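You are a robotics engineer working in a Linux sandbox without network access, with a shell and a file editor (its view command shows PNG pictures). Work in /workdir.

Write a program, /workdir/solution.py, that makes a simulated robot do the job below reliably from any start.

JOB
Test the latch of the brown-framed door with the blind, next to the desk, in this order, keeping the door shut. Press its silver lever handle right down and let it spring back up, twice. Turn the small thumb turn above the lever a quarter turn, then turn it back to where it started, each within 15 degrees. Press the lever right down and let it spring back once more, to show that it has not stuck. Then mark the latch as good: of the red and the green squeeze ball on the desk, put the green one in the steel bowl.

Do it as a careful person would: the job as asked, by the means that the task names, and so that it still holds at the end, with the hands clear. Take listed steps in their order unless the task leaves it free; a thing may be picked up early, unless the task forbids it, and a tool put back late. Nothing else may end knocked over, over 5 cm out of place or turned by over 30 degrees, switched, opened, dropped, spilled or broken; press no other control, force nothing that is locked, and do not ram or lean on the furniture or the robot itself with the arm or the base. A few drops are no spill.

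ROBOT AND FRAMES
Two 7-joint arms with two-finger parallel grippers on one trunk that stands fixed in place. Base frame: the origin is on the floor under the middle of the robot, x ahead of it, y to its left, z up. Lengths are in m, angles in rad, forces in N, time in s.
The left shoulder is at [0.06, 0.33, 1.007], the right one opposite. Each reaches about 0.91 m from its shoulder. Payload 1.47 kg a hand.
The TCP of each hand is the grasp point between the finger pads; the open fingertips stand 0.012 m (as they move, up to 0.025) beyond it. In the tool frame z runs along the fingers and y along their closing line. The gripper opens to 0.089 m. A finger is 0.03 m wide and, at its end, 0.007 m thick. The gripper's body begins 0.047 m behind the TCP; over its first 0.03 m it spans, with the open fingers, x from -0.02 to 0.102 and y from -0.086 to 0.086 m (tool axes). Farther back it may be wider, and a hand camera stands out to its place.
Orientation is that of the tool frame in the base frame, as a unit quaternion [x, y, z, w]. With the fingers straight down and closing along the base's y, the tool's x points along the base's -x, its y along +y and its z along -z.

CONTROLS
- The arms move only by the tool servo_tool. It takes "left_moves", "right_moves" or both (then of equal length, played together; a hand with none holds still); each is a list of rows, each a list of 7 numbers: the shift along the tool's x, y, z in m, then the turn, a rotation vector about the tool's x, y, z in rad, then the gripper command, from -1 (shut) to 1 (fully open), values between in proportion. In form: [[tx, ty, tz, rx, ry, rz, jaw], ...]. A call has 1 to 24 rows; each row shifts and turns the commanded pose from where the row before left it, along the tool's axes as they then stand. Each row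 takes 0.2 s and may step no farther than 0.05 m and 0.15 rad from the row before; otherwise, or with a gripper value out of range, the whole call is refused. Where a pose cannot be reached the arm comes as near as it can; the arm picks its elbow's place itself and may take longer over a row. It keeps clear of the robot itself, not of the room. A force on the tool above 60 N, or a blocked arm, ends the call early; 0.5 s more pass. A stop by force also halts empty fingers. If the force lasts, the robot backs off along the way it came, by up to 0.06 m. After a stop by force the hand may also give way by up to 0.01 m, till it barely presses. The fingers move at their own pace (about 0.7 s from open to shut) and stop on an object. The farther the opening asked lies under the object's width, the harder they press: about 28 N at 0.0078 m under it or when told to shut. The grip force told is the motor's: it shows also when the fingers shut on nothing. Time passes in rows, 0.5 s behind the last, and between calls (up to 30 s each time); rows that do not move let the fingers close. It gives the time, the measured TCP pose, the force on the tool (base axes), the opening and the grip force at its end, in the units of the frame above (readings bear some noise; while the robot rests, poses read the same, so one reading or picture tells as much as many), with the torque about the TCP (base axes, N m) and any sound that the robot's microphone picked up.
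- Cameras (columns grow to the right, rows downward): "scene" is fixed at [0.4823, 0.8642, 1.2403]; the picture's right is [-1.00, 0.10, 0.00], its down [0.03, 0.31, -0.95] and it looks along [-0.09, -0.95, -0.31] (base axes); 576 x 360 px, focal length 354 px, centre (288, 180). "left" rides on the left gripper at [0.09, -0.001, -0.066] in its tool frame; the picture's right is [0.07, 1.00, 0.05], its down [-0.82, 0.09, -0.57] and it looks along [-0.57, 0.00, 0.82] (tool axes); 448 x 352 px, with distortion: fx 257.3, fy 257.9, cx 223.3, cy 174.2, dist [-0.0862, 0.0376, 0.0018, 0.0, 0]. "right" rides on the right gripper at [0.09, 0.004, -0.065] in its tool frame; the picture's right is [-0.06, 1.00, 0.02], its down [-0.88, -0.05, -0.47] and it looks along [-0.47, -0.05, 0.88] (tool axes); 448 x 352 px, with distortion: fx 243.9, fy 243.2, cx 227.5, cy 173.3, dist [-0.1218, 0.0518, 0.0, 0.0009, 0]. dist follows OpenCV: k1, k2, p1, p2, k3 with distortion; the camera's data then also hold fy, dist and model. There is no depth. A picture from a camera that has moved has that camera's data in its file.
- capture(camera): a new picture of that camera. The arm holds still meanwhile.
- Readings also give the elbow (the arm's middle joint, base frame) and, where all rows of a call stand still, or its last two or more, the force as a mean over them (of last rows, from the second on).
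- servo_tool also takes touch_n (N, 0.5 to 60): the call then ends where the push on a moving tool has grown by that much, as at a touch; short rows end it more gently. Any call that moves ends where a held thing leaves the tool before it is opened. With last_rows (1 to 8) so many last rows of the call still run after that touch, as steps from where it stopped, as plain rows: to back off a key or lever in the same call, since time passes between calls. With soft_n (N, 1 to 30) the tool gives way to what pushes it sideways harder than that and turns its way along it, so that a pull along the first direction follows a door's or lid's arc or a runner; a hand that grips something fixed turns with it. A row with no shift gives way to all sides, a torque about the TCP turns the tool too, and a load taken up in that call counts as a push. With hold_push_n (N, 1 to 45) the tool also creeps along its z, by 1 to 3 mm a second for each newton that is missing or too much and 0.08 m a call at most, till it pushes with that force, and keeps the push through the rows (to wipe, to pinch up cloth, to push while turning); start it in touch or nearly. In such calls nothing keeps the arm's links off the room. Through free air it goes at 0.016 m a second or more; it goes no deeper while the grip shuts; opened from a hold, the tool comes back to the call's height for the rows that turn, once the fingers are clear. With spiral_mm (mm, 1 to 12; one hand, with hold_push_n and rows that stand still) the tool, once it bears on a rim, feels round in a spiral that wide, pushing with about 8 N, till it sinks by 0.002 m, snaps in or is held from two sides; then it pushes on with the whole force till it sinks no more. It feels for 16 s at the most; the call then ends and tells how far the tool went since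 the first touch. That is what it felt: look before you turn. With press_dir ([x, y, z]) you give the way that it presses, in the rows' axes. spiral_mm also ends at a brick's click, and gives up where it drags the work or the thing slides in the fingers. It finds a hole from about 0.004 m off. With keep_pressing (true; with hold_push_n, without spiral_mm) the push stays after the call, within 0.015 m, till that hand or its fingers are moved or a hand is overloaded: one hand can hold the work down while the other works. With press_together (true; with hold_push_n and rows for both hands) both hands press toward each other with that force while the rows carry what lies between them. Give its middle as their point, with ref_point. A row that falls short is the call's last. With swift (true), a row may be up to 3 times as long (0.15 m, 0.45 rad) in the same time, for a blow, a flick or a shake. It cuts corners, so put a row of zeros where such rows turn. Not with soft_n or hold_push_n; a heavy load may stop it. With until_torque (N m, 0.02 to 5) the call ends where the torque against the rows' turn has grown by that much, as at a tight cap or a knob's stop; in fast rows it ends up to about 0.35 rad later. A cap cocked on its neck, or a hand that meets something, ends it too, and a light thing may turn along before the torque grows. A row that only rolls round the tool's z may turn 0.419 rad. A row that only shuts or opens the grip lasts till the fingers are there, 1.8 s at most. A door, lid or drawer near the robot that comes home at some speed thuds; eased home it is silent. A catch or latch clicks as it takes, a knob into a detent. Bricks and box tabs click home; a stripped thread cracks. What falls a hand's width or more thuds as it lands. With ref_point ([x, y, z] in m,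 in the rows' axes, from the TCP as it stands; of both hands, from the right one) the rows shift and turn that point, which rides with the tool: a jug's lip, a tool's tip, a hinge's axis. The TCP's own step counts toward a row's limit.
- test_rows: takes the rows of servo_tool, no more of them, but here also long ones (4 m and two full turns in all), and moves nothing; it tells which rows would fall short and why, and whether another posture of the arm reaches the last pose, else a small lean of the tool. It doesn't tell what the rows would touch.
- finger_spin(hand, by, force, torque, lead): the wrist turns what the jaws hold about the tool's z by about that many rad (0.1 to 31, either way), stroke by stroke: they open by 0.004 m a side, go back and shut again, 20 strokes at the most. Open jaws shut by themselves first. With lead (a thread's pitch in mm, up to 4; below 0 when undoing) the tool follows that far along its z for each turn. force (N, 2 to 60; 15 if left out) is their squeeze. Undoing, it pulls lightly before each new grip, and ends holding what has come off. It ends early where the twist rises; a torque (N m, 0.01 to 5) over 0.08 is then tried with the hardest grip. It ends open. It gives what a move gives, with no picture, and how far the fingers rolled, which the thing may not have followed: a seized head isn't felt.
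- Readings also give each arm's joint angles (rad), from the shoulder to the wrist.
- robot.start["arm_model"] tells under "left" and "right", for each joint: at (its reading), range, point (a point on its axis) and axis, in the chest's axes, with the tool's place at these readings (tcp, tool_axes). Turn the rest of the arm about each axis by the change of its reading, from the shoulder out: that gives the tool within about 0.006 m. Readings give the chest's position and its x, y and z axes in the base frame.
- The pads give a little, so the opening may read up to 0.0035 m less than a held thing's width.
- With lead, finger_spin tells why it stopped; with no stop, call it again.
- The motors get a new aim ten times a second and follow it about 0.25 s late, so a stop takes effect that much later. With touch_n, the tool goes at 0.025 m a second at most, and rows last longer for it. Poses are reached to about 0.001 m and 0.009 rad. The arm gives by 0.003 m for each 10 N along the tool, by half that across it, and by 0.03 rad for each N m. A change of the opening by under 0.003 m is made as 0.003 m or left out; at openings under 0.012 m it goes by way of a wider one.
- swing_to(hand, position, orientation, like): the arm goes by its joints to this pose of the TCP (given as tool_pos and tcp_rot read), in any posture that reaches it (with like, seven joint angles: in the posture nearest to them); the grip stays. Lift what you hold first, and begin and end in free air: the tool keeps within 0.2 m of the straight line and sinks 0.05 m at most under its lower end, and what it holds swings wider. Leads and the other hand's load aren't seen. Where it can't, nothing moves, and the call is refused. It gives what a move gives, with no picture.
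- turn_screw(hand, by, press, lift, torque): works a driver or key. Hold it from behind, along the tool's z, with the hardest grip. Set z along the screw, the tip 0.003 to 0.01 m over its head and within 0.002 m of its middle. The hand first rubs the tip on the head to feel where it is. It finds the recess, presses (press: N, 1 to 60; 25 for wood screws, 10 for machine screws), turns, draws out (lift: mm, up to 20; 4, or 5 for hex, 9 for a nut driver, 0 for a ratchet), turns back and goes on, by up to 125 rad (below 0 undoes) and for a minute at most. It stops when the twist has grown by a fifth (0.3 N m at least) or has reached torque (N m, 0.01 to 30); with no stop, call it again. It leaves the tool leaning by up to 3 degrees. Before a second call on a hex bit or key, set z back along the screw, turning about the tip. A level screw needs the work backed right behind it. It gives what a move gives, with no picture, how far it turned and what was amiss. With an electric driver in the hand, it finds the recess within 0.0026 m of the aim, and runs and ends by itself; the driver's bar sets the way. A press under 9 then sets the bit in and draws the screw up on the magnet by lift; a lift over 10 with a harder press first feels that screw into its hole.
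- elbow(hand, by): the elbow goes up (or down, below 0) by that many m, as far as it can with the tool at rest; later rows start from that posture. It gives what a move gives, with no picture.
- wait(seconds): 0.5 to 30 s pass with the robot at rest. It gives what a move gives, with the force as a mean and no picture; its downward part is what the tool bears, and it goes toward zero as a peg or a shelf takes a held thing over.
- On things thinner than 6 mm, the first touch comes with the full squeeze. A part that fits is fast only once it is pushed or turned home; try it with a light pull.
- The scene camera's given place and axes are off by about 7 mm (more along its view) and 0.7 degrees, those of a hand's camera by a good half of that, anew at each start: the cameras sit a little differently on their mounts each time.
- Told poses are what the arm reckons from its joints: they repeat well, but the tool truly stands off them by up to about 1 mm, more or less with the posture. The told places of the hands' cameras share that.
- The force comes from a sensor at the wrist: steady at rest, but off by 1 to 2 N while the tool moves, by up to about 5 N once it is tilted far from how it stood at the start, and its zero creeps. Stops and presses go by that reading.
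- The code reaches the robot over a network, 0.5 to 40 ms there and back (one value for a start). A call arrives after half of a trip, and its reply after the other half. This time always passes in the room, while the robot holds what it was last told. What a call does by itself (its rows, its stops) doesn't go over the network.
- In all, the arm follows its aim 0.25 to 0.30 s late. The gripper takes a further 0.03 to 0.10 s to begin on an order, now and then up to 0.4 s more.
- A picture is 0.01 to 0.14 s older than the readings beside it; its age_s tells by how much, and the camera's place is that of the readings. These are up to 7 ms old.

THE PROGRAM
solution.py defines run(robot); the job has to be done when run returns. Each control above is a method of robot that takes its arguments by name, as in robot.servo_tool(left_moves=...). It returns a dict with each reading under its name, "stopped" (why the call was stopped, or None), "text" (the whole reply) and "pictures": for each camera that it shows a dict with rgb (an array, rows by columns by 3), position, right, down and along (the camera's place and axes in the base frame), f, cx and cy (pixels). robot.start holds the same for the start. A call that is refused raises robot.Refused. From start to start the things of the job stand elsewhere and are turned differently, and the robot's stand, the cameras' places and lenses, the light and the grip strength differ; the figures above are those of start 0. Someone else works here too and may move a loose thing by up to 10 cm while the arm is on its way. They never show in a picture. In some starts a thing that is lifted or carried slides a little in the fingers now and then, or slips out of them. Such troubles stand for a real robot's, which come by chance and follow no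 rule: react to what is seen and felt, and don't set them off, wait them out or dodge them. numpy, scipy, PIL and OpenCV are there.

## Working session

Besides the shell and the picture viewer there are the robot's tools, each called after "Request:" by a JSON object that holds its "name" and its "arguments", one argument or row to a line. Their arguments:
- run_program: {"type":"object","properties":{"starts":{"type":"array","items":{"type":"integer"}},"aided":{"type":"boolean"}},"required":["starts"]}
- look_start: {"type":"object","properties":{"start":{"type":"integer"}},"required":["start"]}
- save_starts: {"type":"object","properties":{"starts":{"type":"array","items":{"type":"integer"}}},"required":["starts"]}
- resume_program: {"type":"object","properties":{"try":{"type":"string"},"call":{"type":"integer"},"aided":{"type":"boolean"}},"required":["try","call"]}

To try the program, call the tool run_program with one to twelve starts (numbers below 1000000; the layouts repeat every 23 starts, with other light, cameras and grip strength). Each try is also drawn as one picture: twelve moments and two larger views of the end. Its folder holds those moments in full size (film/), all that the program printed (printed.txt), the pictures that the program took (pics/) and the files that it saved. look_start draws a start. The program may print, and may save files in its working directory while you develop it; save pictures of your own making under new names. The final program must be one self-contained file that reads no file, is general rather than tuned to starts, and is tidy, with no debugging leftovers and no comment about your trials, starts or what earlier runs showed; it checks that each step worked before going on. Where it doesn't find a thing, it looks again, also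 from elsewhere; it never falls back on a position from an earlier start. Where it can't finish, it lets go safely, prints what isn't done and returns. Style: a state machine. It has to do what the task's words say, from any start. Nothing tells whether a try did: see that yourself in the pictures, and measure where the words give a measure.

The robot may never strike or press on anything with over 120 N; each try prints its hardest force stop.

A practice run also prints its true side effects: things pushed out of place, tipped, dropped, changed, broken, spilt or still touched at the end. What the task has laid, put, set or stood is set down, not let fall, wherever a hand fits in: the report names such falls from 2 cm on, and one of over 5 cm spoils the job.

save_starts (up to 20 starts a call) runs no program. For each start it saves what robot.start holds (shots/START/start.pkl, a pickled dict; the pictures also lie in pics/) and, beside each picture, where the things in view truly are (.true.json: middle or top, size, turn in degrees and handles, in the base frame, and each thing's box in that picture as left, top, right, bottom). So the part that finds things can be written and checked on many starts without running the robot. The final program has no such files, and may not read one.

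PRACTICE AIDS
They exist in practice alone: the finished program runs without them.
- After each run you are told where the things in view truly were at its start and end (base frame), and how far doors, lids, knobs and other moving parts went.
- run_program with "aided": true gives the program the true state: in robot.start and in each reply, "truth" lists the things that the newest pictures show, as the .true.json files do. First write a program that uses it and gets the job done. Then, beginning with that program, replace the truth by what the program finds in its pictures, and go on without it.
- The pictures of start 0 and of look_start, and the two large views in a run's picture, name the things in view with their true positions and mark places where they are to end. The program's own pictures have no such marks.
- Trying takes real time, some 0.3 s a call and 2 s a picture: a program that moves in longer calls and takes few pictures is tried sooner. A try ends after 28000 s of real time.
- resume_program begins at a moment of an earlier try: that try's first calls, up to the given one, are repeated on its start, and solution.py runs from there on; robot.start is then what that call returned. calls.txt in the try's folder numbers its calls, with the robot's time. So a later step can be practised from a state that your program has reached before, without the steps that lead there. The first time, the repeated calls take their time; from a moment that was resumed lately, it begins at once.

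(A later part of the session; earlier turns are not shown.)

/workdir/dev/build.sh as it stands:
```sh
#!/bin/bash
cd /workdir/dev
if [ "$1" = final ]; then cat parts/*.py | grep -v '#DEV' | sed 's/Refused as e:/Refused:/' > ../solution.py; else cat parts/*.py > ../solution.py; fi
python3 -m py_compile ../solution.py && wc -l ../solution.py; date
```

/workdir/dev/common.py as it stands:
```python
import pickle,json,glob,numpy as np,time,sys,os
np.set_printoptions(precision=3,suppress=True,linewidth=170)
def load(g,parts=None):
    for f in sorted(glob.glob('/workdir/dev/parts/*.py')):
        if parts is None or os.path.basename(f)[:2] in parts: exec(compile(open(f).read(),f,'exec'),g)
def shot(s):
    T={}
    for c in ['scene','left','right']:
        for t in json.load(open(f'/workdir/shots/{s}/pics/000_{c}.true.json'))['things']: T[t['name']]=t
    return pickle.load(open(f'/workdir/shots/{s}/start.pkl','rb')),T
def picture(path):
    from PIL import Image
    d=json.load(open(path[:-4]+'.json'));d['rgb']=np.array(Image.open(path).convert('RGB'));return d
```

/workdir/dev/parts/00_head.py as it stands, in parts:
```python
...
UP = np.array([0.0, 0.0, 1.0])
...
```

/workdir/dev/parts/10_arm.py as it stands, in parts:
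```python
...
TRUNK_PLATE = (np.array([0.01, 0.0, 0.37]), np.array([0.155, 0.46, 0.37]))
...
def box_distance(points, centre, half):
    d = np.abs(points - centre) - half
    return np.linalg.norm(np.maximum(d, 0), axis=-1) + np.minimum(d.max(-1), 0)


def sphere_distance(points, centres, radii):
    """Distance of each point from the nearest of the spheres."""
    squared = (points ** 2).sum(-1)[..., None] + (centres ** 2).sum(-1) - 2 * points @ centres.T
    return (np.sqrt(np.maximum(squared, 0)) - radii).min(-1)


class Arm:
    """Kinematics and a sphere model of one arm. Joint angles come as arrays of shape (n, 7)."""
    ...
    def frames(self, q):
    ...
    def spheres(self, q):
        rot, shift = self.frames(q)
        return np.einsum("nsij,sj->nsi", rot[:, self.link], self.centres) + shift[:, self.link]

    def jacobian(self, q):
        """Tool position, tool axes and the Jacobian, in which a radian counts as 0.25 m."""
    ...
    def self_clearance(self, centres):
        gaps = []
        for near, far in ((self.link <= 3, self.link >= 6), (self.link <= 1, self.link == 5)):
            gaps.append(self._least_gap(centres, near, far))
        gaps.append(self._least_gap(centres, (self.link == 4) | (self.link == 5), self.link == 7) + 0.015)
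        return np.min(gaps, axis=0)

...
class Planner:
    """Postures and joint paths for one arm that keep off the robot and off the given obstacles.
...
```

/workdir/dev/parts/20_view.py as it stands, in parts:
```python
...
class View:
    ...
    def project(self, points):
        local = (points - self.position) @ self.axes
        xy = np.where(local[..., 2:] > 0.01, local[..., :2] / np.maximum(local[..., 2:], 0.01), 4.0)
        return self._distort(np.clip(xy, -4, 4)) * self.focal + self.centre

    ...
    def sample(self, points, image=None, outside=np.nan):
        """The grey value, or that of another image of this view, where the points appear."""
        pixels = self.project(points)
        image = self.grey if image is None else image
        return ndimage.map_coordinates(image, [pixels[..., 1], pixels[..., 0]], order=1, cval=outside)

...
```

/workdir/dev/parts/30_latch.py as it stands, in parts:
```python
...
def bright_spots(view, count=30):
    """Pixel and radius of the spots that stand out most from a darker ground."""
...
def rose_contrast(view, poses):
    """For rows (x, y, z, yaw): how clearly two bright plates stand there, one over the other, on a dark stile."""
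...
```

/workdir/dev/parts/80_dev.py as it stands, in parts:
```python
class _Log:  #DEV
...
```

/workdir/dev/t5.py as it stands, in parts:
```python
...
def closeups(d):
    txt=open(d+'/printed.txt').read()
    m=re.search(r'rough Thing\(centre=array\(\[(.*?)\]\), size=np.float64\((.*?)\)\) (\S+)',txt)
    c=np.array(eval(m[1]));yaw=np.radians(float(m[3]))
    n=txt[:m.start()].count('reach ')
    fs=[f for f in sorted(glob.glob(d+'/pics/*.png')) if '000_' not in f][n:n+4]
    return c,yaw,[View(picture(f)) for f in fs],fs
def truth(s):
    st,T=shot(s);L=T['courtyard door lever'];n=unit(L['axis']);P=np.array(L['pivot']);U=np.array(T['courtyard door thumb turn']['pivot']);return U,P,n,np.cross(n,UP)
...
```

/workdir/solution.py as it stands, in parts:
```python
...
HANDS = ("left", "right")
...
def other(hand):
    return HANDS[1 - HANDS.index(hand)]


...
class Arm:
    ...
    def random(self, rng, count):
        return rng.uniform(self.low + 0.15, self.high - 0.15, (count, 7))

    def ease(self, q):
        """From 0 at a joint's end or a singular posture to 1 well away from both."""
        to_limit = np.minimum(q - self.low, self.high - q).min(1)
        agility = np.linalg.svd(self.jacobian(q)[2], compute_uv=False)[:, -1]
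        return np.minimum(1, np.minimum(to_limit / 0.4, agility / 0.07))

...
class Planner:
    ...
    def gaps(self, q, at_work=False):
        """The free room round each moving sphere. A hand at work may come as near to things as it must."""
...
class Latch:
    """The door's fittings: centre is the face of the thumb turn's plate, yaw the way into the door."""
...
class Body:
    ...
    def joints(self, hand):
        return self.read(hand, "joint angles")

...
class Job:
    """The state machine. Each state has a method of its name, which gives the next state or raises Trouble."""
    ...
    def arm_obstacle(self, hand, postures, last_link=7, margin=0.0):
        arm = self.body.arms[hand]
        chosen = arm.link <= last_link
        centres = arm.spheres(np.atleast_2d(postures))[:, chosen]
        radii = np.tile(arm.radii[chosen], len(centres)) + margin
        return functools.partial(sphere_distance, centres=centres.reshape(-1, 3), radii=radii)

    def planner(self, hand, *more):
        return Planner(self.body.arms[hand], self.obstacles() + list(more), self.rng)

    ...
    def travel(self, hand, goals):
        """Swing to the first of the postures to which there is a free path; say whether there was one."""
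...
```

```bash
cd /workdir/dev; cat > t6.py <<'E'
from t5 import *
for d,s in (('009_start16',16),('008_start3',3),('009_start12',12)):
    c,yaw,views,fs=closeups('/workdir/runs/'+d);U,P,n,u=truth(s)
    g=np.arange(-.04,.041,.004);pts=c+np.stack(np.meshgrid(g,g,g,indexing='ij'),-1).reshape(-1,3)
    poses=np.column_stack([pts,np.full(len(pts),yaw)])
    t=time.time();S=np.array([rose_contrast(v,poses) for v in views]);print(time.time()-t)
    for v,sc in zip(views,S):
        p=pts[sc.argmax()];e=p-U;print(s,sc.max().round(2),(np.array([e@u,e@n,e[2]])*1e3).round(0),v.project(p),v.project(p-.07*UP),[(tuple(map(int,a)),round(float(r))) for a,r in bright_spots(v,60) if min(np.linalg.norm(a-v.project(p)),np.linalg.norm(a-v.project(p-.07*UP)))<25])
    e=pts[S.sum(0).argmax()]-U;print('joint',S.mean(0).max(),(np.array([e@u,e@n,e[2]])*1e3).round(0))
E
export OMP_NUM_THREADS=1 OPENBLAS_NUM_THREADS=1; time python3 t6.py
```

```text
0.33214783668518066
16 0.17 [  6.  44. -13.] [227.331 102.933] [226.682 166.51 ] [((240, 99), 5), ((222, 147), 4), ((212, 152), 4), ((230, 171), 5), ((229, 92), 29)]
16 0.22 [ -0.  61. -21.] [146.316 113.753] [158.272 174.841] [((147, 113), 4), ((146, 161), 4), ((141, 108), 29), ((148, 176), 22), ((145, 128), 4), ((146, 133), 4), ((159, 185), 5), ((136, 181), 17)]
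16 0.75 [-2. 36.  3.] [196.026 115.536] [280.763 114.184] [((191, 117), 29), ((283, 112), 29), ((301, 117), 10), ((259, 123), 17), ((266, 114), 22)]
16 0.17 [ 7. 33. -9.] [271.844  81.814] [292.661 146.536] [((277, 69), 4), ((287, 99), 6), ((285, 101), 4), ((264, 70), 29), ((294, 145), 5), ((252, 89), 13), ((279, 79), 4)]
joint 0.19504791 [-2. 24. -1.]
0.26914238929748535
3 0.22 [  1.  46. -11.] [237.893 138.416] [234.512 195.524] [((243, 137), 4), ((242, 163), 5), ((238, 133), 22), ((242, 117), 4), ((234, 119), 4), ((232, 197), 22), ((232, 174), 4), ((242, 118), 6), ((233, 211), 29), ((240, 153), 4), ((239, 209), 6), ((225, 179), 8)]
3 0.29 [-10.  52. -11.] [166.041 132.966] [171.962 189.1  ] [((166, 135), 4), ((163, 127), 17), ((158, 138), 13), ((171, 193), 22), ((161, 173), 4), ((190, 139), 10), ((162, 117), 4), ((171, 115), 4), ((173, 171), 4), ((178, 117), 4), ((194, 185), 13)]
3 0.73 [-10.  47.  -7.] [212.168 126.968] [285.629 126.55 ] [((286, 128), 29), ((302, 120), 6), ((303, 115), 6), ((301, 129), 8), ((300, 137), 13), ((199, 126), 22), ((205, 133), 22), ((213, 142), 13), ((189, 118), 8), ((189, 132), 6), ((197, 110), 10), ((194, 137), 8), ((265, 136), 17), ((268, 109), 13), ((220, 108), 10)]
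3 0.22 [ 0. 40. -7.] [280.225 115.752] [298.061 175.698] [((289, 113), 4), ((281, 112), 22), ((298, 173), 22), ((277, 96), 4), ((292, 154), 4), ((306, 184), 29)]
joint 0.32267022 [-0. 34. -3.]
0.2897932529449463
12 0.68 [-6. 11.  9.] [221.065 128.372] [226.528 197.089] [((227, 198), 22), ((226, 122), 29), ((247, 187), 13), ((205, 139), 13), ((234, 204), 6), ((211, 149), 10)]
12 0.71 [ 2. 19.  5.] [153.204 143.15 ] [170.236 209.744] [((147, 140), 29), ((163, 217), 29), ((184, 208), 17), ((192, 207), 13), ((148, 144), 4), ((169, 221), 6), ((154, 193), 4)]
12 1.03 [ 2. -3.  1.] [215.857 148.552] [308.094 140.559] [((212, 147), 29), ((313, 141), 37), ((304, 140), 29), ((332, 137), 10), ((328, 142), 5)]
12 0.73 [ 2. 14.  5.] [268.572 103.963] [294.957 167.513] [((262, 102), 29), ((289, 173), 22), ((294, 167), 22)]
joint 0.6805923 [-0. 17.  1.]
real	0m4.633s
user	0m4.336s
sys	0m0.260s
```

```bash
cd /workdir/dev; cat > t7.py <<'E'
from t5 import *
for d in sorted(glob.glob('/workdir/runs/00[789]_start*'),key=lambda d:int(d.split('start')[1])):
    s=int(d.split('start')[1]);c,yaw,views,fs=closeups(d);U,P,n,u=truth(s);sp=(U-P)[2];C=U+.018*n;o=[]
    for v in (views[0],views[2]):
        a=np.arange(12)*np.pi/6;ring=C+.24*sp*(np.outer(np.cos(a),u)+np.outer(np.sin(a),UP))
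        st=np.array([C+sp*(x*u+z*UP) for x in (-.3,.3) for z in (-2.2,-1.8,.6,.8)])
        for p in (ring,ring-sp*UP,st): o.append([int(np.nanmedian(v.sample(p,v.rgb[...,k]))) for k in range(3)])
    print(s,o,np.median(views[0].rgb[...,0]/(views[0].grey+1)).round(2))
E
python3 t7.py
```

```text
0 [[74, 76, 81], [72, 75, 79], [35, 32, 32], [113, 115, 121], [105, 107, 112], [34, 30, 30]] 0.94
1 [[95, 97, 96], [85, 87, 86], [52, 45, 40], [110, 111, 107], [93, 95, 92], [41, 33, 28]] 1.0
2 [[103, 97, 98], [89, 83, 82], [48, 39, 37], [151, 142, 145], [112, 106, 109], [49, 40, 39]] 1.05
3 [[57, 53, 57], [51, 48, 49], [42, 34, 33], [83, 77, 79], [70, 67, 68], [31, 24, 24]] 1.04
4 [[79, 82, 88], [65, 67, 71], [32, 29, 29], [85, 89, 92], [85, 88, 92], [28, 23, 24]] 0.93
5 [[62, 62, 63], [58, 58, 60], [31, 26, 24], [95, 95, 96], [80, 80, 81], [28, 23, 21]] 0.97
6 [[68, 75, 76], [66, 71, 72], [28, 24, 24], [112, 118, 121], [80, 86, 88], [32, 27, 25]] 0.93
7 [[85, 82, 86], [79, 74, 75], [41, 34, 32], [134, 130, 132], [93, 89, 91], [43, 35, 34]] 1.03
8 [[77, 78, 79], [72, 72, 72], [36, 30, 29], [99, 99, 97], [78, 79, 79], [31, 25, 23]] 0.98
9 [[104, 97, 102], [94, 87, 90], [50, 39, 40], [166, 155, 161], [116, 108, 113], [49, 39, 39]] 1.06
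10 [[88, 85, 89], [83, 78, 81], [46, 36, 35], [126, 120, 123], [98, 93, 102], [42, 32, 33]] 1.01
11 [[69, 74, 85], [62, 67, 74], [34, 31, 33], [106, 112, 124], [86, 91, 102], [37, 32, 33]] 0.88
12 [[97, 87, 89], [86, 77, 78], [46, 33, 33], [142, 128, 129], [117, 105, 106], [45, 33, 31]] 1.11
13 [[89, 88, 88], [73, 72, 72], [33, 28, 26], [82, 80, 81], [79, 77, 79], [25, 19, 18]] 1.02
14 [[71, 75, 79], [59, 63, 65], [30, 27, 27], [97, 104, 108], [91, 97, 102], [31, 26, 27]] 0.91
15 [[80, 79, 76], [72, 70, 68], [38, 32, 29], [111, 109, 105], [106, 104, 101], [36, 29, 27]] 1.03
16 [[62, 58, 55], [47, 44, 42], [43, 33, 32], [123, 114, 107], [83, 77, 73], [32, 24, 22]] 1.08
17 [[67, 63, 60], [64, 58, 55], [34, 27, 25], [111, 104, 100], [97, 91, 87], [37, 28, 27]] 1.08
18 [[77, 77, 74], [71, 68, 65], [34, 26, 24], [110, 108, 104], [90, 88, 83], [35, 27, 24]] 1.02
19 [[75, 73, 72], [78, 77, 75], [37, 32, 31], [115, 114, 115], [95, 95, 96], [34, 28, 27]] 0.99
```

```bash
cd /workdir/dev; cat > exp3.py <<'E'
def run(robot):
    import pickle
    r=_Log(robot);j=Job(r);b=j.body
    j.latch=Latch([0.827,-0.1634,1.2169],np.radians(-5),.073,.074);j.desk=.85
    rng=np.random.default_rng(1)
    try:
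        for n in range(26):
            h=HANDS[n%2];arm=b.arms[h]
            pl=j.planner(h,j.arm_obstacle(other(h),b.joints(other(h))))
            q=arm.random(rng,600);ok=(pl.gaps(q).min(1)>.04)&(arm.ease(q)>.5)&(np.abs(q-b.joints(h)).max(1)<3)
            try: j.travel(h,q[ok][:2])
            except Trouble as e: print(e)
    finally: pickle.dump(r.log,open('log.pkl','wb'))
E
cat parts/*.py exp3.py > ../solution.py
```

```text
(no output)
```

Request:
{"name": "run_program", "arguments": {
  "starts": [14],
  "aided": true
}}

```text
start 14: the program ran to its end; ended at 215 s after 142 calls; force stops 0; side effects: none; picture: runs/010_start14/film.png
truly, at the start (base frame, m): courtyard door lever middle [0.784, -0.2, 1.144], turned to -0.0 degrees (shut 0.0, open 40.0); courtyard door thumb turn middle [0.849, -0.139, 1.216], turned to -0.0 degrees (shut 0.0, open 90.0); green squeeze ball middle [0.361, 0.353, 0.872]; steel finger bath bowl middle [0.73, 0.41, 0.867], turned -9.0 degrees
truly, at the end (base frame, m): courtyard door thumb turn middle [0.849, -0.139, 1.216], turned to -0.0 degrees (shut 0.0, open 90.0); green squeeze ball middle [0.361, 0.353, 0.872]; steel finger bath bowl middle [0.73, 0.41, 0.867], turned -9.0 degrees; red squeeze ball middle [0.375, 0.52, 0.872]; right desk drawer middle [0.403, 0.591, 0.754], slid to -0.0 (shut 0.0, open 0.352)
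truly, parts that move: courtyard door lever turns from 0 (shut) to 40 (open) degrees: -0 at the start, -0 to -0 on the way, -0 at the end; courtyard door thumb turn turns from 0 (shut) to 90 (open) degrees: -0 at the start, -0 to -0 on the way, -0 at the end; courtyard door turns from 0 (shut) to 80 (open) degrees: 0 at the start, 0 to 0 on the way, 0 at the end; right desk drawer slides from 0 (shut) to 352 (open) mm: -0 at the start, -0 to -0 on the way, -0 at the end
off right [-0.812  0.653  1.52   1.487 -1.927  0.101  1.564] [-0.765  1.068  1.88   1.574 -2.056  0.467  1.244]
off right [-0.086 -0.087  0.517  1.953 -0.841 -0.951  0.942] [-0.615  1.332  2.17   1.912 -2.343  0.339  1.165]
off right [-1.876  0.513  2.71   2.374 -0.829 -1.236  0.339] [-0.466  1.595  2.459  2.249 -2.631  0.211  1.086]
off right [-1.857 -1.063  0.583  2.306 -0.541  0.026 -0.827] [-1.936 -1.12   0.677  2.33  -0.033  0.006 -1.229]
refused it found no way there; nothing moved right [ 1.306 -0.878 -0.218  2.222  1.492  2.164  0.086] [ 1.437 -0.752 -0.495  2.44   1.548  2.189  0.155]
refused it found no way there; nothing moved right [ 1.337 -0.714 -0.44   2.436  1.58   2.262  0.152] [ 1.564 -0.626 -0.77   2.66   1.609  2.215  0.22 ]
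off right [ 2.051 -1.079 -1.225  2.503  0.946  0.759  1.176] [ 2.168 -1.44  -1.26   2.557  0.444  0.525  1.528]
off right [ 2.363 -0.658 -1.658  2.3    1.461  1.655  0.321] [ 2.389 -1.475 -1.412  2.353  0.953  0.951  0.543]
off right [ 2.527 -0.916 -1.724  2.229  1.546  1.688 -0.037] [ 2.5   -1.493 -1.488  2.251  1.208  1.164  0.051]
off right [0.672 0.349 0.014 2.246 2.635 2.531 0.052] [ 2.611 -1.51  -1.565  2.149  1.462  1.378 -0.442]
off left [-0.063  0.913 -2.946  2.356  0.318  0.387  2.993] [-1.035  1.23  -2.681  2.247  1.385  1.051  2.355]
off right [ 1.115 -0.009 -0.958  1.389 -0.145  2.208  0.182] [ 1.636 -0.023 -1.466  1.385 -0.153  2.211  0.197]
off right [ 2.278 -1.105 -0.431  2.197  1.241 -0.239  0.716] [ 2.89  -1.31  -0.336  2.054  1.363 -0.787  0.181]
```

```bash
cd /workdir/dev; ./build.sh >/dev/null; cat > t8.py <<'E'
from common import *
load(globals())
log=pickle.load(open(sys.argv[1]+'/log.pkl','rb'));st=log[0][2];arms={h:Arm(h,st) for h in HANDS};prev=st
print(arms['left'].low,arms['left'].high)
for n,k,o in log[1:]:
    if n=='swing_to':
        h=k['hand'];like=np.array(k['like']);a=arms[h];q0=np.array(prev[h+'_joint angles'])
        J=a.jacobian(like[None])[2][0];U,S,Vt=np.linalg.svd(J);N=Vt[-1]
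        if 'refused' in o: print(h,'REFUSED',like,a.self_clearance(a.spheres(like[None])));continue
        q=np.array(o[h+'_joint angles']);d=q-like
        if d@N<0: N=-N
        if np.linalg.norm(d)>float(sys.argv[2]): print(h[0],like.round(2),'|d| %.3f null %.3f'%(np.linalg.norm(d),d@N),'N',N.round(2),'sv %.3f'%S[-1],'prev %.2f'%((q0-like)@N),'self %.3f'%a.self_clearance(a.spheres(like[None]))[0],'lim %.2f'%np.minimum(like-a.low,a.high-like).min(),'dt %.1f'%(o['t']-prev['t']))
    if 't' in o: prev=o
E
python3 t8.py ../runs/010_start14 0 | head -90
```

```text
[-3.054 -2.025 -3.054 -0.052 -3.054 -1.658 -3.054] [3.054 2.059 3.054 3.159 3.054 3.107 3.054]
l [ 0.58  0.02  0.06  1.06  0.11  2.37 -1.85] |d| 0.038 null 0.038 N [ 0.7  -0.   -0.72 -0.    0.01  0.   -0.02] sv 0.070 prev 0.06 self 0.061 lim 0.73 dt 1.5
l [ 0.48  0.09  0.04  1.15  0.22  2.52 -1.32] |d| 0.095 null 0.095 N [ 0.67 -0.   -0.74 -0.01  0.03  0.01 -0.07] sv 0.085 prev 0.12 self 0.058 lim 0.59 dt 1.4
l [ 0.39  0.16  0.01  1.24  0.33  2.66 -0.78] |d| 0.011 null 0.010 N [ 0.65  0.   -0.75 -0.02  0.01  0.03 -0.14] sv 0.100 prev 0.21 self 0.052 lim 0.44 dt 1.3
l [ 0.29  0.23 -0.01  1.33  0.44  2.81 -0.24] |d| 0.009 null 0.009 N [-0.62 -0.01  0.74  0.03  0.05 -0.06  0.23] sv 0.107 prev -0.18 self 0.032 lim 0.30 dt 1.3
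r [-0.7   0.12  0.38  1.32 -0.49  1.85  2.09] |d| 0.242 null 0.242 N [ 0.66 -0.03 -0.75  0.01  0.09 -0.04 -0.06] sv 0.075 prev 0.29 self 0.062 lim 0.96 dt 1.7
r [-0.62  0.44  0.82  1.51 -0.96  1.47  1.89] |d| 0.089 null 0.089 N [ 0.48 -0.23 -0.73  0.03  0.34 -0.24 -0.14] sv 0.077 prev 0.61 self 0.062 lim 1.16 dt 1.5
r [-0.5   0.73  1.17  1.61 -1.33  1.22  1.83] |d| 0.024 null 0.022 N [ 0.26 -0.42 -0.6   0.02  0.47 -0.41 -0.09] sv 0.091 prev 0.44 self 0.062 lim 1.22 dt 1.2
r [-0.39  1.01  1.52  1.71 -1.7   0.97  1.77] |d| 0.106 null 0.106 N [ 0.04 -0.56 -0.46 -0.02  0.45 -0.51  0.06] sv 0.103 prev 0.38 self 0.062 lim 1.05 dt 1.9
r [-0.76  1.07  1.88  1.57 -2.06  0.47  1.24] |d| 0.752 null 0.743 N [-0.18 -0.57 -0.43 -0.1   0.24 -0.49  0.38] sv 0.064 prev 0.24 self 0.062 lim 0.99 dt 2.4
r [-0.62  1.33  2.17  1.91 -2.34  0.34  1.17] |d| 3.000 null 0.849 N [-0.3  -0.47 -0.19 -0.13 -0.2  -0.38  0.67] sv 0.065 prev 0.83 self 0.062 lim 0.71 dt 2.0
r [-0.47  1.6   2.46  2.25 -2.63  0.21  1.09] |d| 3.022 null 0.539 N [ 0.27  0.25  0.    0.1   0.47  0.18 -0.78] sv 0.082 prev 0.40 self 0.062 lim 0.42 dt 3.4
l [0.07 0.11 0.18 1.4  0.71 2.36 0.1 ] |d| 0.044 null 0.044 N [ 0.67 -0.01 -0.74 -0.01  0.05  0.05 -0.06] sv 0.105 prev 0.31 self 0.062 lim 0.75 dt 1.3
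l [-0.15 -0.01  0.36  1.46  0.98  1.92  0.44] |d| 0.338 null 0.338 N [ 0.71  0.   -0.7   0.   -0.01 -0.01  0.  ] sv 0.095 prev 0.33 self 0.062 lim 1.19 dt 1.3
l [-0.38 -0.13  0.54  1.53  1.25  1.47  0.78] |d| 0.010 null 0.008 N [ 0.75  0.06 -0.63  0.01 -0.12 -0.1   0.03] sv 0.089 prev 0.60 self 0.062 lim 1.58 dt 1.4
l [-0.6  -0.26  0.71  1.59  1.52  1.03  1.12] |d| 0.089 null 0.089 N [ 0.77  0.17 -0.51  0.   -0.26 -0.24  0.01] sv 0.086 prev 0.25 self 0.062 lim 1.54 dt 1.3
r [-1.89  0.1   2.2   2.36 -0.63 -0.92 -0.05] |d| 0.157 null 0.157 N [ 0.73  0.11 -0.65  0.02  0.05  0.07 -0.16] sv 0.053 prev -0.37 self 0.062 lim 0.73 dt 2.5
r [-1.9  -0.3   1.69  2.35 -0.43 -0.61 -0.44] |d| 0.022 null 0.010 N [ 0.08 -0.35 -0.33 -0.07 -0.5  -0.12  0.7 ] sv 0.050 prev 0.12 self 0.062 lim 0.81 dt 1.2
r [-1.92 -0.71  1.19  2.34 -0.23 -0.3  -0.84] |d| 0.010 null 0.002 N [ 0.08  0.1   0.12  0.04  0.7   0.02 -0.69] sv 0.086 prev -0.33 self 0.062 lim 0.82 dt 2.1
r [-1.94 -1.12  0.68  2.33 -0.03  0.01 -1.23] |d| 0.662 null 0.661 N [ 0.09  0.07 -0.14 -0.01 -0.76  0.    0.62] sv 0.115 prev 0.35 self 0.062 lim 0.83 dt 1.4
r [-2.15 -1.11  0.25  2.36  0.36  0.17 -1.55] |d| 0.095 null 0.095 N [ 0.24  0.04 -0.16  0.05 -0.76 -0.08  0.58] sv 0.103 prev 1.13 self 0.062 lim 0.80 dt 1.6
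r [-2.37 -1.11 -0.17  2.4   0.75  0.34 -1.88] |d| 0.128 null 0.128 N [ 0.4  -0.08 -0.16  0.08 -0.7  -0.24  0.5 ] sv 0.090 prev 0.58 self 0.062 lim 0.69 dt 2.0
l [-0.14 -0.28  0.34  1.62  1.46  1.    0.65] |d| 0.025 null 0.024 N [ 0.78  0.07 -0.54  0.01 -0.23 -0.21  0.02] sv 0.097 prev -0.48 self 0.062 lim 1.54 dt 1.4
l [ 0.25 -0.32  0.    1.66  1.43  0.99  0.16] |d| 0.008 null 0.005 N [ 0.78 -0.   -0.53  0.01 -0.24 -0.23  0.03] sv 0.101 prev -0.45 self 0.062 lim 1.50 dt 1.3
l [ 0.64 -0.36 -0.33  1.69  1.4   0.98 -0.32] |d| 0.015 null 0.014 N [-0.77  0.1   0.49 -0.01  0.28  0.27 -0.04] sv 0.099 prev 0.45 self 0.062 lim 1.47 dt 1.2
l [ 1.04 -0.4  -0.66  1.73  1.37  0.97 -0.81] |d| 0.042 null 0.042 N [-0.74  0.23  0.39 -0.02  0.36  0.34 -0.07] sv 0.088 prev 0.42 self 0.062 lim 1.43 dt 1.3
l [ 1.43 -0.44 -1.    1.76  1.34  0.96 -1.29] |d| 0.048 null 0.047 N [-0.61  0.41  0.19 -0.03  0.47  0.44 -0.1 ] sv 0.075 prev 0.33 self 0.062 lim 1.40 dt 1.4
l [ 1.82 -0.48 -1.33  1.8   1.31  0.95 -1.77] |d| 0.015 null 0.013 N [ 0.28 -0.56  0.16  0.04 -0.55 -0.52  0.13] sv 0.071 prev -0.08 self 0.062 lim 1.24 dt 1.4
r [-1.85 -0.94  0.2   2.22  0.75  0.2  -1.81] |d| 0.026 null 0.024 N [ 0.36  0.04 -0.17  0.09 -0.72 -0.19  0.52] sv 0.078 prev -0.04 self 0.062 lim 0.94 dt 2.3
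r [-1.39 -0.77  0.6   2.04  0.86  0.08 -1.81] |d| 0.048 null 0.047 N [ 0.3   0.12 -0.16  0.11 -0.73 -0.18  0.54] sv 0.063 prev -0.00 self 0.062 lim 1.12 dt 1.4
r [-0.98 -0.38  0.56  2.05  1.08  0.24 -1.66] |d| 0.111 null 0.110 N [ 0.65  0.13 -0.49  0.06 -0.45 -0.22  0.27] sv 0.049 prev -0.20 self 0.062 lim 1.11 dt 1.4
r [-0.57  0.02  0.51  2.07  1.31  0.4  -1.52] |d| 0.093 null 0.092 N [-0.7   0.01  0.71  0.   -0.01 -0.01  0.01] sv 0.058 prev 0.23 self 0.062 lim 1.09 dt 1.3
r [-0.04  0.32  0.66  1.85  1.51  0.53 -1.63] |d| 0.025 null 0.022 N [ 0.6  -0.15 -0.73 -0.01  0.2   0.22 -0.02] sv 0.069 prev -0.32 self 0.062 lim 1.31 dt 2.1
l [ 1.36 -0.54 -1.01  1.93  1.57  0.66 -1.89] |d| 0.059 null 0.058 N [-0.58  0.47  0.16 -0.    0.4   0.51 -0.  ] sv 0.084 prev -0.25 self 0.062 lim 1.17 dt 1.4
l [ 0.9  -0.59 -0.69  2.07  1.83  0.37 -2.  ] |d| 0.088 null 0.088 N [-0.72  0.31  0.35  0.05  0.13  0.45  0.21] sv 0.055 prev -0.26 self 0.062 lim 1.06 dt 1.4
l [ 0.44 -0.63 -0.37  2.21  2.1   0.08 -2.11] |d| 0.122 null 0.122 N [-0.54  0.09  0.36  0.13 -0.36  0.27  0.58] sv 0.037 prev -0.07 self 0.062 lim 0.94 dt 1.3
l [-0.02 -0.68 -0.05  2.34  2.37 -0.21 -2.22] |d| 0.217 null 0.215 N [ 0.07 -0.03  0.07  0.13 -0.66 -0.01  0.73] sv 0.046 prev 0.33 self 0.062 lim 0.69 dt 1.3
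l [-0.48 -0.73  0.28  2.48  2.63 -0.51 -2.34] |d| 0.189 null 0.189 N [ 0.4   0.05 -0.1   0.08 -0.6  -0.11  0.67] sv 0.073 prev 0.62 self 0.062 lim 0.42 dt 1.3
r [-0.14 -0.01  0.55  1.64  1.16  0.62 -1.23] |d| 0.046 null 0.044 N [ 0.71  0.01 -0.7   0.   -0.02 -0.01  0.01] sv 0.071 prev 0.01 self 0.062 lim 1.52 dt 1.4
r [-0.26 -0.34  0.46  1.43  0.81  0.71 -0.84] |d| 0.048 null 0.048 N [ 0.73  0.11 -0.42  0.04 -0.45 -0.19  0.2 ] sv 0.074 prev -0.09 self 0.062 lim 1.49 dt 2.0
r [-0.37 -0.67  0.37  1.22  0.47  0.8  -0.45] |d| 0.053 null 0.053 N [ 0.56  0.12  0.01  0.05 -0.73 -0.17  0.34] sv 0.070 prev -0.21 self 0.062 lim 1.27 dt 1.2
l [-0.05 -0.4  -0.21  2.14  2.04 -0.74 -1.99] |d| 0.039 null 0.039 N [ 0.71 -0.07 -0.5   0.06 -0.34 -0.23  0.25] sv 0.056 prev -0.71 self 0.062 lim 0.92 dt 1.9
l [ 0.31 -0.09 -0.67  1.78  1.56 -0.95 -1.77] |d| 0.060 null 0.057 N [-0.73  0.05  0.67  0.    0.06  0.07  0.  ] sv 0.059 prev 0.57 self 0.062 lim 0.71 dt 1.2
l [ 0.42  0.14 -1.18  1.5   1.25 -0.89 -1.68] |d| 0.049 null 0.047 N [-0.57 -0.18  0.76 -0.03 -0.14 -0.17 -0.11] sv 0.046 prev 0.51 self 0.062 lim 0.77 dt 1.3
l [ 0.52  0.36 -1.69  1.23  0.94 -0.82 -1.58] |d| 0.017 null 0.007 N [-0.06  0.43 -0.6   0.13  0.29  0.32  0.49] sv 0.036 prev -0.38 self 0.062 lim 0.83 dt 1.3
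l [ 0.46  0.48 -2.09  1.35  0.6  -0.77 -1.46] |d| 0.069 null 0.067 N [-0.42  0.4  -0.28  0.13  0.06  0.22  0.72] sv 0.050 prev -0.28 self 0.062 lim 0.89 dt 1.2
l [ 0.39  0.6  -2.49  1.48  0.27 -0.72 -1.34] |d| 0.075 null 0.075 N [-0.54  0.25 -0.11  0.06 -0.15  0.09  0.78] sv 0.065 prev -0.20 self 0.062 lim 0.56 dt 1.2
r [-0.04 -0.75  0.33  1.17  0.32  1.01 -0.  ] |d| 0.025 null 0.024 N [ 0.55  0.12  0.1   0.04 -0.74 -0.12  0.34] sv 0.064 prev -0.35 self 0.062 lim 1.22 dt 3.1
r [ 0.27 -0.83  0.28  1.09  0.2   1.25  0.43] |d| 0.007 null 0.004 N [ 0.53  0.11  0.22  0.02 -0.73 -0.08  0.33] sv 0.057 prev -0.33 self 0.062 lim 1.15 dt 1.2
r [ 0.72 -0.81  0.35  0.97  0.25  1.51  0.72] |d| 0.025 null 0.024 N [-0.51 -0.13 -0.31 -0.03  0.72  0.1  -0.31] sv 0.048 prev 0.28 self 0.062 lim 1.03 dt 1.4
r [ 1.17 -0.79  0.42  0.85  0.31  1.77  1.02] |d| 0.023 null 0.023 N [-0.48 -0.14 -0.4  -0.04  0.7   0.12 -0.29] sv 0.040 prev 0.28 self 0.062 lim 0.91 dt 2.0
r [ 1.05 -0.55  0.97  1.22  0.39  2.02  1.31] |d| 0.021 null 0.020 N [-0.58 -0.41 -0.14 -0.05  0.52  0.2  -0.41] sv 0.058 prev 0.17 self 0.062 lim 1.09 dt 2.1
r [ 0.94 -0.3   1.51  1.58  0.48  2.27  1.6 ] |d| 0.029 null 0.022 N [-0.17 -0.63 -0.33 -0.07  0.28  0.28 -0.55] sv 0.043 prev 0.42 self 0.062 lim 0.84 dt 1.3
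r [ 0.82 -0.06  2.06  1.95  0.56  2.51  1.89] |d| 0.055 null 0.055 N [ 0.68 -0.08 -0.72 -0.01 -0.    0.05 -0.09] sv 0.068 prev 0.54 self 0.058 lim 0.59 dt 1.5
l [ 0.7   0.84 -2.38  1.81  0.19 -0.67 -1.73] |d| 0.068 null 0.067 N [-0.36  0.27 -0.18  0.04 -0.35  0.06  0.8 ] sv 0.082 prev 0.40 self 0.062 lim 0.68 dt 1.3
l [ 1.04  1.06 -2.26  2.13  0.12 -0.62 -2.18] |d| 0.067 null 0.066 N [-0.25  0.27 -0.19  0.02 -0.49  0.04  0.76] sv 0.094 prev 0.41 self 0.062 lim 0.80 dt 1.3
l [ 1.38  1.29 -2.14  2.46  0.06 -0.58 -2.62] |d| 0.089 null 0.089 N [-0.17  0.26 -0.19  0.01 -0.59  0.01  0.72] sv 0.099 prev 0.36 self 0.062 lim 0.43 dt 1.2
r [ 1.   -0.22  1.61  1.98  0.87  2.53  1.47] |d| 0.015 null 0.010 N [ 0.02 -0.64 -0.33 -0.1   0.06  0.46 -0.5 ] sv 0.036 prev -0.47 self 0.057 lim 0.58 dt 2.1
r [ 1.15 -0.37  1.2   2.    1.17  2.55  1.05] |d| 0.039 null 0.038 N [ 0.59  0.51 -0.26  0.06 -0.17 -0.47  0.26] sv 0.073 prev 0.05 self 0.057 lim 0.56 dt 1.1
r [ 1.3  -0.52  0.8   2.03  1.48  2.56  0.63] |d| 0.028 null 0.026 N [ 0.69  0.35 -0.34  0.01 -0.28 -0.45  0.06] sv 0.109 prev -0.03 self 0.056 lim 0.54 dt 2.0
r [ 1.12 -0.73  0.57  1.91  1.57  2.37  0.31] |d| 0.060 null 0.059 N [ 0.69  0.29 -0.16  0.   -0.4  -0.51  0.  ] sv 0.122 prev 0.11 self 0.061 lim 0.73 dt 1.1
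r [ 0.95 -0.95  0.35  1.78  1.66  2.19 -0.01] |d| 0.066 null 0.066 N [ 0.66  0.2   0.03 -0.01 -0.49 -0.53 -0.04] sv 0.121 prev 0.15 self 0.062 lim 0.92 dt 1.1
r [ 1.13 -0.91  0.06  2.    1.57  2.17  0.04] |d| 0.024 null 0.024 N [ 0.73  0.04 -0.13 -0.   -0.39 -0.54 -0.  ] sv 0.133 prev -0.15 self 0.062 lim 0.93 dt 1.0
r [ 1.31 -0.88 -0.22  2.22  1.49  2.16  0.09] |d| 0.007 null 0.005 N [-0.74  0.13  0.24 -0.01  0.3   0.53 -0.04] sv 0.134 prev 0.21 self 0.062 lim 0.94 dt 1.0
right REFUSED [ 1.437 -0.752 -0.495  2.44   1.548  2.189  0.155] [0.062]
right REFUSED [ 1.564 -0.626 -0.77   2.66   1.609  2.215  0.22 ] [0.062]
l [ 1.35  0.9  -1.71  2.03  0.4  -0.14 -2.62] |d| 0.311 null 0.311 N [ 0.02 -0.03 -0.12  0.07 -0.73 -0.02  0.67] sv 0.094 prev 0.41 self 0.062 lim 0.43 dt 1.5
l [ 1.34  0.49 -1.26  1.6   0.79  0.29 -2.69] |d| 0.147 null 0.147 N [-0.17 -0.31  0.38  0.09 -0.71 -0.22  0.42] sv 0.075 prev 0.37 self 0.062 lim 0.37 dt 2.1
l [ 1.32  0.08 -0.81  1.18  1.18  0.73 -2.75] |d| 0.088 null 0.085 N [-0.64 -0.05  0.75  0.01 -0.13 -0.07  0.03] sv 0.057 prev -0.21 self 0.062 lim 0.30 dt 1.2
l [ 1.3  -0.34 -0.36  0.75  1.58  1.16 -2.82] |d| 0.023 null 0.016 N [ 0.71 -0.09 -0.02 -0.   -0.65 -0.26 -0.  ] sv 0.036 prev 0.34 self 0.062 lim 0.24 dt 1.2
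l [ 1.48 -0.36 -0.07  0.91  1.56  1.51 -2.7 ] |d| 0.011 null 0.009 N [-0.77  0.02  0.16 -0.    0.56  0.27 -0.  ] sv 0.053 prev -0.01 self 0.062 lim 0.36 dt 1.9
l [ 1.66 -0.39  0.23  1.07  1.55  1.85 -2.58] |d| 0.020 null 0.008 N [-0.78 -0.07  0.22 -0.    0.51  0.3  -0.  ] sv 0.065 prev -0.01 self 0.062 lim 0.48 dt 1.3
r [ 1.48 -0.71 -0.71  2.69  1.31  1.9   0.7 ] |d| 0.062 null 0.062 N [-0.62  0.36  0.44 -0.03  0.17  0.49 -0.12] sv 0.093 prev 0.53 self 0.062 lim 0.47 dt 1.3
r [ 1.6  -0.89 -0.82  2.7   0.94  1.45  1.17] |d| 0.012 null 0.010 N [ 0.52 -0.46 -0.34  0.06 -0.31 -0.47  0.29] sv 0.099 prev -0.70 self 0.062 lim 0.45 dt 1.3
r [ 1.72 -1.06 -0.92  2.72  0.58  1.    1.64] |d| 0.053 null 0.052 N [-0.37  0.46  0.26 -0.06  0.55  0.29 -0.45] sv 0.111 prev 0.69 self 0.062 lim 0.44 dt 1.2
r [ 1.83 -1.24 -1.02  2.74  0.21  0.55  2.11] |d| 0.072 null 0.072 N [-0.2   0.32  0.21 -0.03  0.73  0.08 -0.53] sv 0.126 prev 0.70 self 0.062 lim 0.42 dt 1.3
r [ 1.95 -1.42 -1.13  2.76 -0.15  0.1   2.58] |d| 0.109 null 0.108 N [-0.06  0.12  0.18  0.02  0.78 -0.02 -0.58] sv 0.112 prev 0.66 self 0.062 lim 0.40 dt 1.2
l [ 1.79 -0.57  0.07  1.16  1.02  1.85 -2.68] |d| 0.009 null 0.000 N [ 0.74  0.01 -0.05  0.05 -0.55 -0.33  0.17] sv 0.072 prev -0.39 self 0.062 lim 0.37 dt 2.3
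l [ 1.92 -0.74 -0.1   1.24  0.48  1.85 -2.78] |d| 0.008 null 0.001 N [-0.72  0.06 -0.06 -0.05  0.55  0.22 -0.35] sv 0.075 prev 0.36 self 0.062 lim 0.27 dt 1.5
l [ 1.64 -0.72 -0.38  1.47  0.02  1.71 -2.66] |d| 0.021 null 0.020 N [-0.73  0.19  0.09 -0.    0.5   0.01 -0.41] sv 0.086 prev 0.10 self 0.062 lim 0.39 dt 1.4
l [ 1.37 -0.7  -0.66  1.69 -0.43  1.57 -2.54] |d| 0.044 null 0.043 N [-0.67  0.32  0.14  0.05  0.49 -0.21 -0.38] sv 0.094 prev 0.10 self 0.062 lim 0.52 dt 1.3
l [ 1.09 -0.68 -0.94  1.91 -0.89  1.43 -2.42] |d| 0.065 null 0.065 N [-0.55  0.45  0.11  0.06  0.47 -0.41 -0.28] sv 0.099 prev 0.09 self 0.062 lim 0.64 dt 1.2
l [ 0.82 -0.66 -1.22  2.14 -1.34  1.29 -2.3 ] |d| 0.083 null 0.082 N [-0.37  0.59  0.01  0.03  0.41 -0.57 -0.12] sv 0.100 prev 0.07 self 0.062 lim 0.76 dt 2.0
r [ 2.06 -1.42 -1.18  2.66  0.19  0.31  2.02] |d| 0.010 null 0.005 N [ 0.1  -0.25 -0.14  0.03 -0.77 -0.05  0.56] sv 0.119 prev 0.46 self 0.062 lim 0.50 dt 1.4
r [ 2.17 -1.44 -1.26  2.56  0.44  0.53  1.53] |d| 0.761 null 0.747 N [-0.11  0.39  0.07 -0.06  0.72  0.17 -0.53] sv 0.116 prev -0.47 self 0.062 lim 0.58 dt 1.7
r [ 2.28 -1.46 -1.34  2.46  0.7   0.74  1.04] |d| 0.414 null 0.411 N [-0.11  0.52 -0.03 -0.07  0.63  0.32 -0.45] sv 0.113 prev 0.32 self 0.062 lim 0.57 dt 1.0
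r [ 2.39 -1.48 -1.41  2.35  0.95  0.95  0.54] |d| 1.239 null 1.204 N [-0.08  0.61 -0.14 -0.07  0.52  0.47 -0.33] sv 0.116 prev 0.02 self 0.062 lim 0.55 dt 1.6
r [ 2.5  -1.49 -1.49  2.25  1.21  1.16  0.05] |d| 0.886 null 0.878 N [-0.04  0.64 -0.22 -0.05  0.43  0.56 -0.19] sv 0.121 prev 0.91 self 0.062 lim 0.53 dt 1.1
r [ 2.61 -1.51 -1.56  2.15  1.46  1.38 -0.44] |d| 3.559 null 1.857 N [-0.    0.64 -0.29 -0.01  0.39  0.59 -0.05] sv 0.125 prev 0.62 self 0.062 lim 0.44 dt 2.8
l [ 0.4  -0.58 -0.98  1.95 -1.1   1.25 -1.93] |d| 0.057 null 0.057 N [-0.57  0.44  0.17  0.05  0.45 -0.45 -0.2 ] sv 0.097 prev -0.28 self 0.062 lim 1.13 dt 2.3
```

```bash
cd /workdir/dev; cat > t9.py <<'E'
from common import *
load(globals())
rows=[]
for d in sys.argv[1:]:
  log=pickle.load(open(d+'/log.pkl','rb'));st=log[0][2];arms={h:Arm(h,st) for h in HANDS};prev=st
  for n,k,o in log[1:]:
    if n=='swing_to':
        h=k['hand'];like=np.array(k['like']);a=arms[h];b=arms[other(h)];qo=np.array(prev[other(h)+'_joint angles'])
        def feat(q):
            rot,sh=a.frames(q[None]);el=rot[0,3]@a.points[3]+sh[0,3]-a.points[0];wr=rot[0,5]@a.points[5]+sh[0,5]-a.points[0];m=np.array([1,1 if h=='left' else -1,1])
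            c=a.spheres(q[None])[0];mv=a.link>0
            oth=(sphere_distance(c,b.spheres(qo[None])[0],b.radii)-a.radii)[mv].min()
            pl=Planner(a,[],None);tr=(sphere_distance(c,*pl.trunk)-a.radii)[mv].min();pt=(box_distance(c,*TRUNK_PLATE)-a.radii)[mv].min()
            return f'el {(el*m).round(2)} wr {(wr*m).round(2)} oth {oth:.3f} mast {tr:.3f} plate {pt:.3f}'
        if 'refused' in o: rows.append((9,h[0],like.round(2),feat(like),''))
        else:
            q=np.array(o[h+'_joint angles']);dd=np.linalg.norm(a.spheres(q[None])-a.spheres(like[None]),axis=-1).max();rows.append((round(dd,3),h[0],like.round(2),feat(like),feat(q) if dd>.03 else ''))
    if 't' in o: prev=o
rows.sort(key=lambda r:-r[0])
for r in rows[:int(os.environ.get('N',45))]: print(*r[:4],'\n          ->'+r[4] if r[4] else '')
print(len(rows))
import re
for key in ('oth','mast','plate'): print(key,sorted(float(re.search(key+r' (\S+)',r[3])[1]) for r in rows if r[0]<.02)[:8])
E
N=24 python3 t9.py ../runs/010_start14
```

```text
9 r [ 1.44 -0.75 -0.5   2.44  1.55  2.19  0.15] el [0.   0.17 0.25] wr [ 0.18 -0.14  0.26] oth 0.137 mast 0.085 plate 0.219 
9 r [ 1.56 -0.63 -0.77  2.66  1.61  2.22  0.22] el [0.04 0.14 0.26] wr [ 0.2  -0.15  0.14] oth 0.049 mast 0.116 plate 0.219 
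0.394 r [-0.47  1.6   2.46  2.25 -2.63  0.21  1.09] el [0.28 0.1  0.03] wr [ 0.23 -0.14  0.28] oth 0.195 mast 0.102 plate 0.217 
          ->el [-0.01  0.1   0.28] wr [ 0.21 -0.17  0.24] oth 0.194 mast 0.102 plate 0.219
0.368 r [ 2.61 -1.51 -1.56  2.15  1.46  1.38 -0.44] el [0.28 0.1  0.02] wr [ 0.34 -0.24  0.01] oth 0.337 mast 0.277 plate 0.219 
          ->el [ 0.12 -0.09  0.26] wr [ 0.3  -0.25  0.01] oth 0.337 mast 0.190 plate 0.219
0.36 r [-0.62  1.33  2.17  1.91 -2.34  0.34  1.17] el [0.25 0.13 0.1 ] wr [ 0.35 -0.16  0.28] oth 0.090 mast 0.240 plate 0.219 
          ->el [ 0.02 -0.02  0.3 ] wr [ 0.34 -0.17  0.27] oth 0.090 mast 0.202 plate 0.219
0.254 l [-1.04  1.23 -2.68  2.25  1.38  1.05  2.35] el [0.11 0.24 0.14] wr [-0.13  0.1   0.36] oth 0.438 mast 0.275 plate 0.219 
          ->el [0.2  0.02 0.22] wr [-0.13  0.06  0.34] oth 0.393 mast 0.201 plate 0.219
0.231 r [ 2.39 -1.48 -1.41  2.35  0.95  0.95  0.54] el [0.25 0.16 0.04] wr [ 0.31 -0.18  0.07] oth 0.279 mast 0.249 plate 0.219 
          ->el [0.17 0.09 0.23] wr [ 0.32 -0.18  0.08] oth 0.279 mast 0.248 plate 0.219
0.17 r [ 2.89 -1.31 -0.34  2.05  1.36 -0.79  0.18] el [0.27 0.05 0.12] wr [ 0.13 -0.1   0.41] oth 0.308 mast 0.143 plate 0.219 
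          ->el [0.17 0.17 0.17] wr [ 0.11 -0.11  0.37] oth 0.307 mast 0.143 plate 0.219
0.164 r [ 2.5  -1.49 -1.49  2.25  1.21  1.16  0.05] el [0.26 0.13 0.03] wr [ 0.33 -0.21  0.04] oth 0.305 mast 0.277 plate 0.219 
          ->el [0.22 0.09 0.17] wr [ 0.33 -0.21  0.04] oth 0.305 mast 0.277 plate 0.219
0.114 r [ 2.17 -1.44 -1.26  2.56  0.44  0.53  1.53] el [0.2  0.21 0.05] wr [ 0.26 -0.13  0.1 ] oth 0.283 mast 0.250 plate 0.219 
          ->el [0.16 0.2  0.15] wr [ 0.27 -0.13  0.13] oth 0.283 mast 0.250 plate 0.219
0.111 r [-0.76  1.07  1.88  1.57 -2.06  0.47  1.24] el [0.21 0.14 0.16] wr [ 0.45 -0.09  0.28] oth 0.159 mast 0.254 plate 0.219 
          ->el [0.16 0.09 0.23] wr [ 0.46 -0.08  0.3 ] oth 0.159 mast 0.258 plate 0.219
0.071 r [ 2.28 -1.46 -1.34  2.46  0.7   0.74  1.04] el [0.23 0.19 0.05] wr [ 0.29 -0.16  0.09] oth 0.282 mast 0.239 plate 0.219 
          ->el [0.21 0.18 0.11] wr [ 0.29 -0.16  0.1 ] oth 0.282 mast 0.238 plate 0.219
0.049 r [ 1.64 -0.02 -1.47  1.38 -0.15  2.21  0.2 ] el [ 0.05 -0.    0.29] wr [ 0.37 -0.05  0.43] oth 0.473 mast 0.257 plate 0.219 
          ->el [ 0.05 -0.01  0.29] wr [ 0.37 -0.06  0.43] oth 0.442 mast 0.214 plate 0.219
0.037 r [-1.94 -1.12  0.68  2.33 -0.03  0.01 -1.23] el [ 0.12 -0.22  0.16] wr [0.2 0.1 0.3] oth 0.279 mast 0.145 plate 0.219 
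          ->el [ 0.09 -0.22  0.18] wr [0.18 0.09 0.32] oth 0.280 mast 0.123 plate 0.219
0.026 l [ 1.46 -1.1  -1.04  2.2   1.42 -0.5   0.46] el [0.02 0.25 0.16] wr [0.32 0.09 0.24] oth 0.168 mast 0.242 plate 0.219 
0.023 l [-0.15 -0.01  0.36  1.46  0.98  1.92  0.44] el [ 0.05 -0.01  0.29] wr [ 0.37 -0.08  0.41] oth 0.156 mast 0.206 plate 0.219 
0.02 r [ 1.99 -0.2  -0.52  1.65  0.7  -0.24  0.84] el [0.03 0.   0.3 ] wr [ 0.07 -0.33  0.4 ] oth 0.224 mast 0.075 plate 0.219 
0.02 r [ 2.76 -0.77  0.01  1.68  1.   -0.72  0.43] el [0.15 0.06 0.25] wr [-0.05 -0.02  0.52] oth 0.564 mast 0.070 plate 0.219 
0.019 l [ 1.35  0.9  -1.71  2.03  0.4  -0.14 -2.62] el [ 0.1  -0.21  0.19] wr [ 0.41 -0.04  0.17] oth 0.099 mast 0.159 plate 0.219 
0.019 r [ 2.59 -0.94 -0.4   1.92  1.14 -0.61  0.4 ] el [0.19 0.09 0.21] wr [ 0.07 -0.14  0.45] oth 0.351 mast 0.109 plate 0.219 
0.017 l [ 1.6  -1.26 -0.93  2.35  1.92 -0.92  0.61] el [0.05 0.27 0.12] wr [0.28 0.03 0.23] oth 0.103 mast 0.255 plate 0.219 
0.016 r [-0.39  1.01  1.52  1.71 -1.7   0.97  1.77] el [0.25 0.05 0.15] wr [ 0.41 -0.27  0.16] oth 0.094 mast 0.222 plate 0.219 
0.015 r [-0.7   0.12  0.38  1.32 -0.49  1.85  2.09] el [0.08 0.04 0.29] wr [0.39 0.15 0.41] oth 0.403 mast 0.248 plate 0.219 
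0.015 l [-0.48 -0.73  0.28  2.48  2.63 -0.51 -2.34] el [-0.13 -0.09  0.25] wr [0.21 0.01 0.26] oth 0.309 mast 0.159 plate 0.219 
140
oth [0.05, 0.05, 0.094, 0.097, 0.099, 0.103, 0.11, 0.112]
mast [0.052, 0.057, 0.058, 0.06, 0.061, 0.061, 0.063, 0.066]
plate [0.219, 0.219, 0.219, 0.219, 0.219, 0.219, 0.219, 0.219]
```

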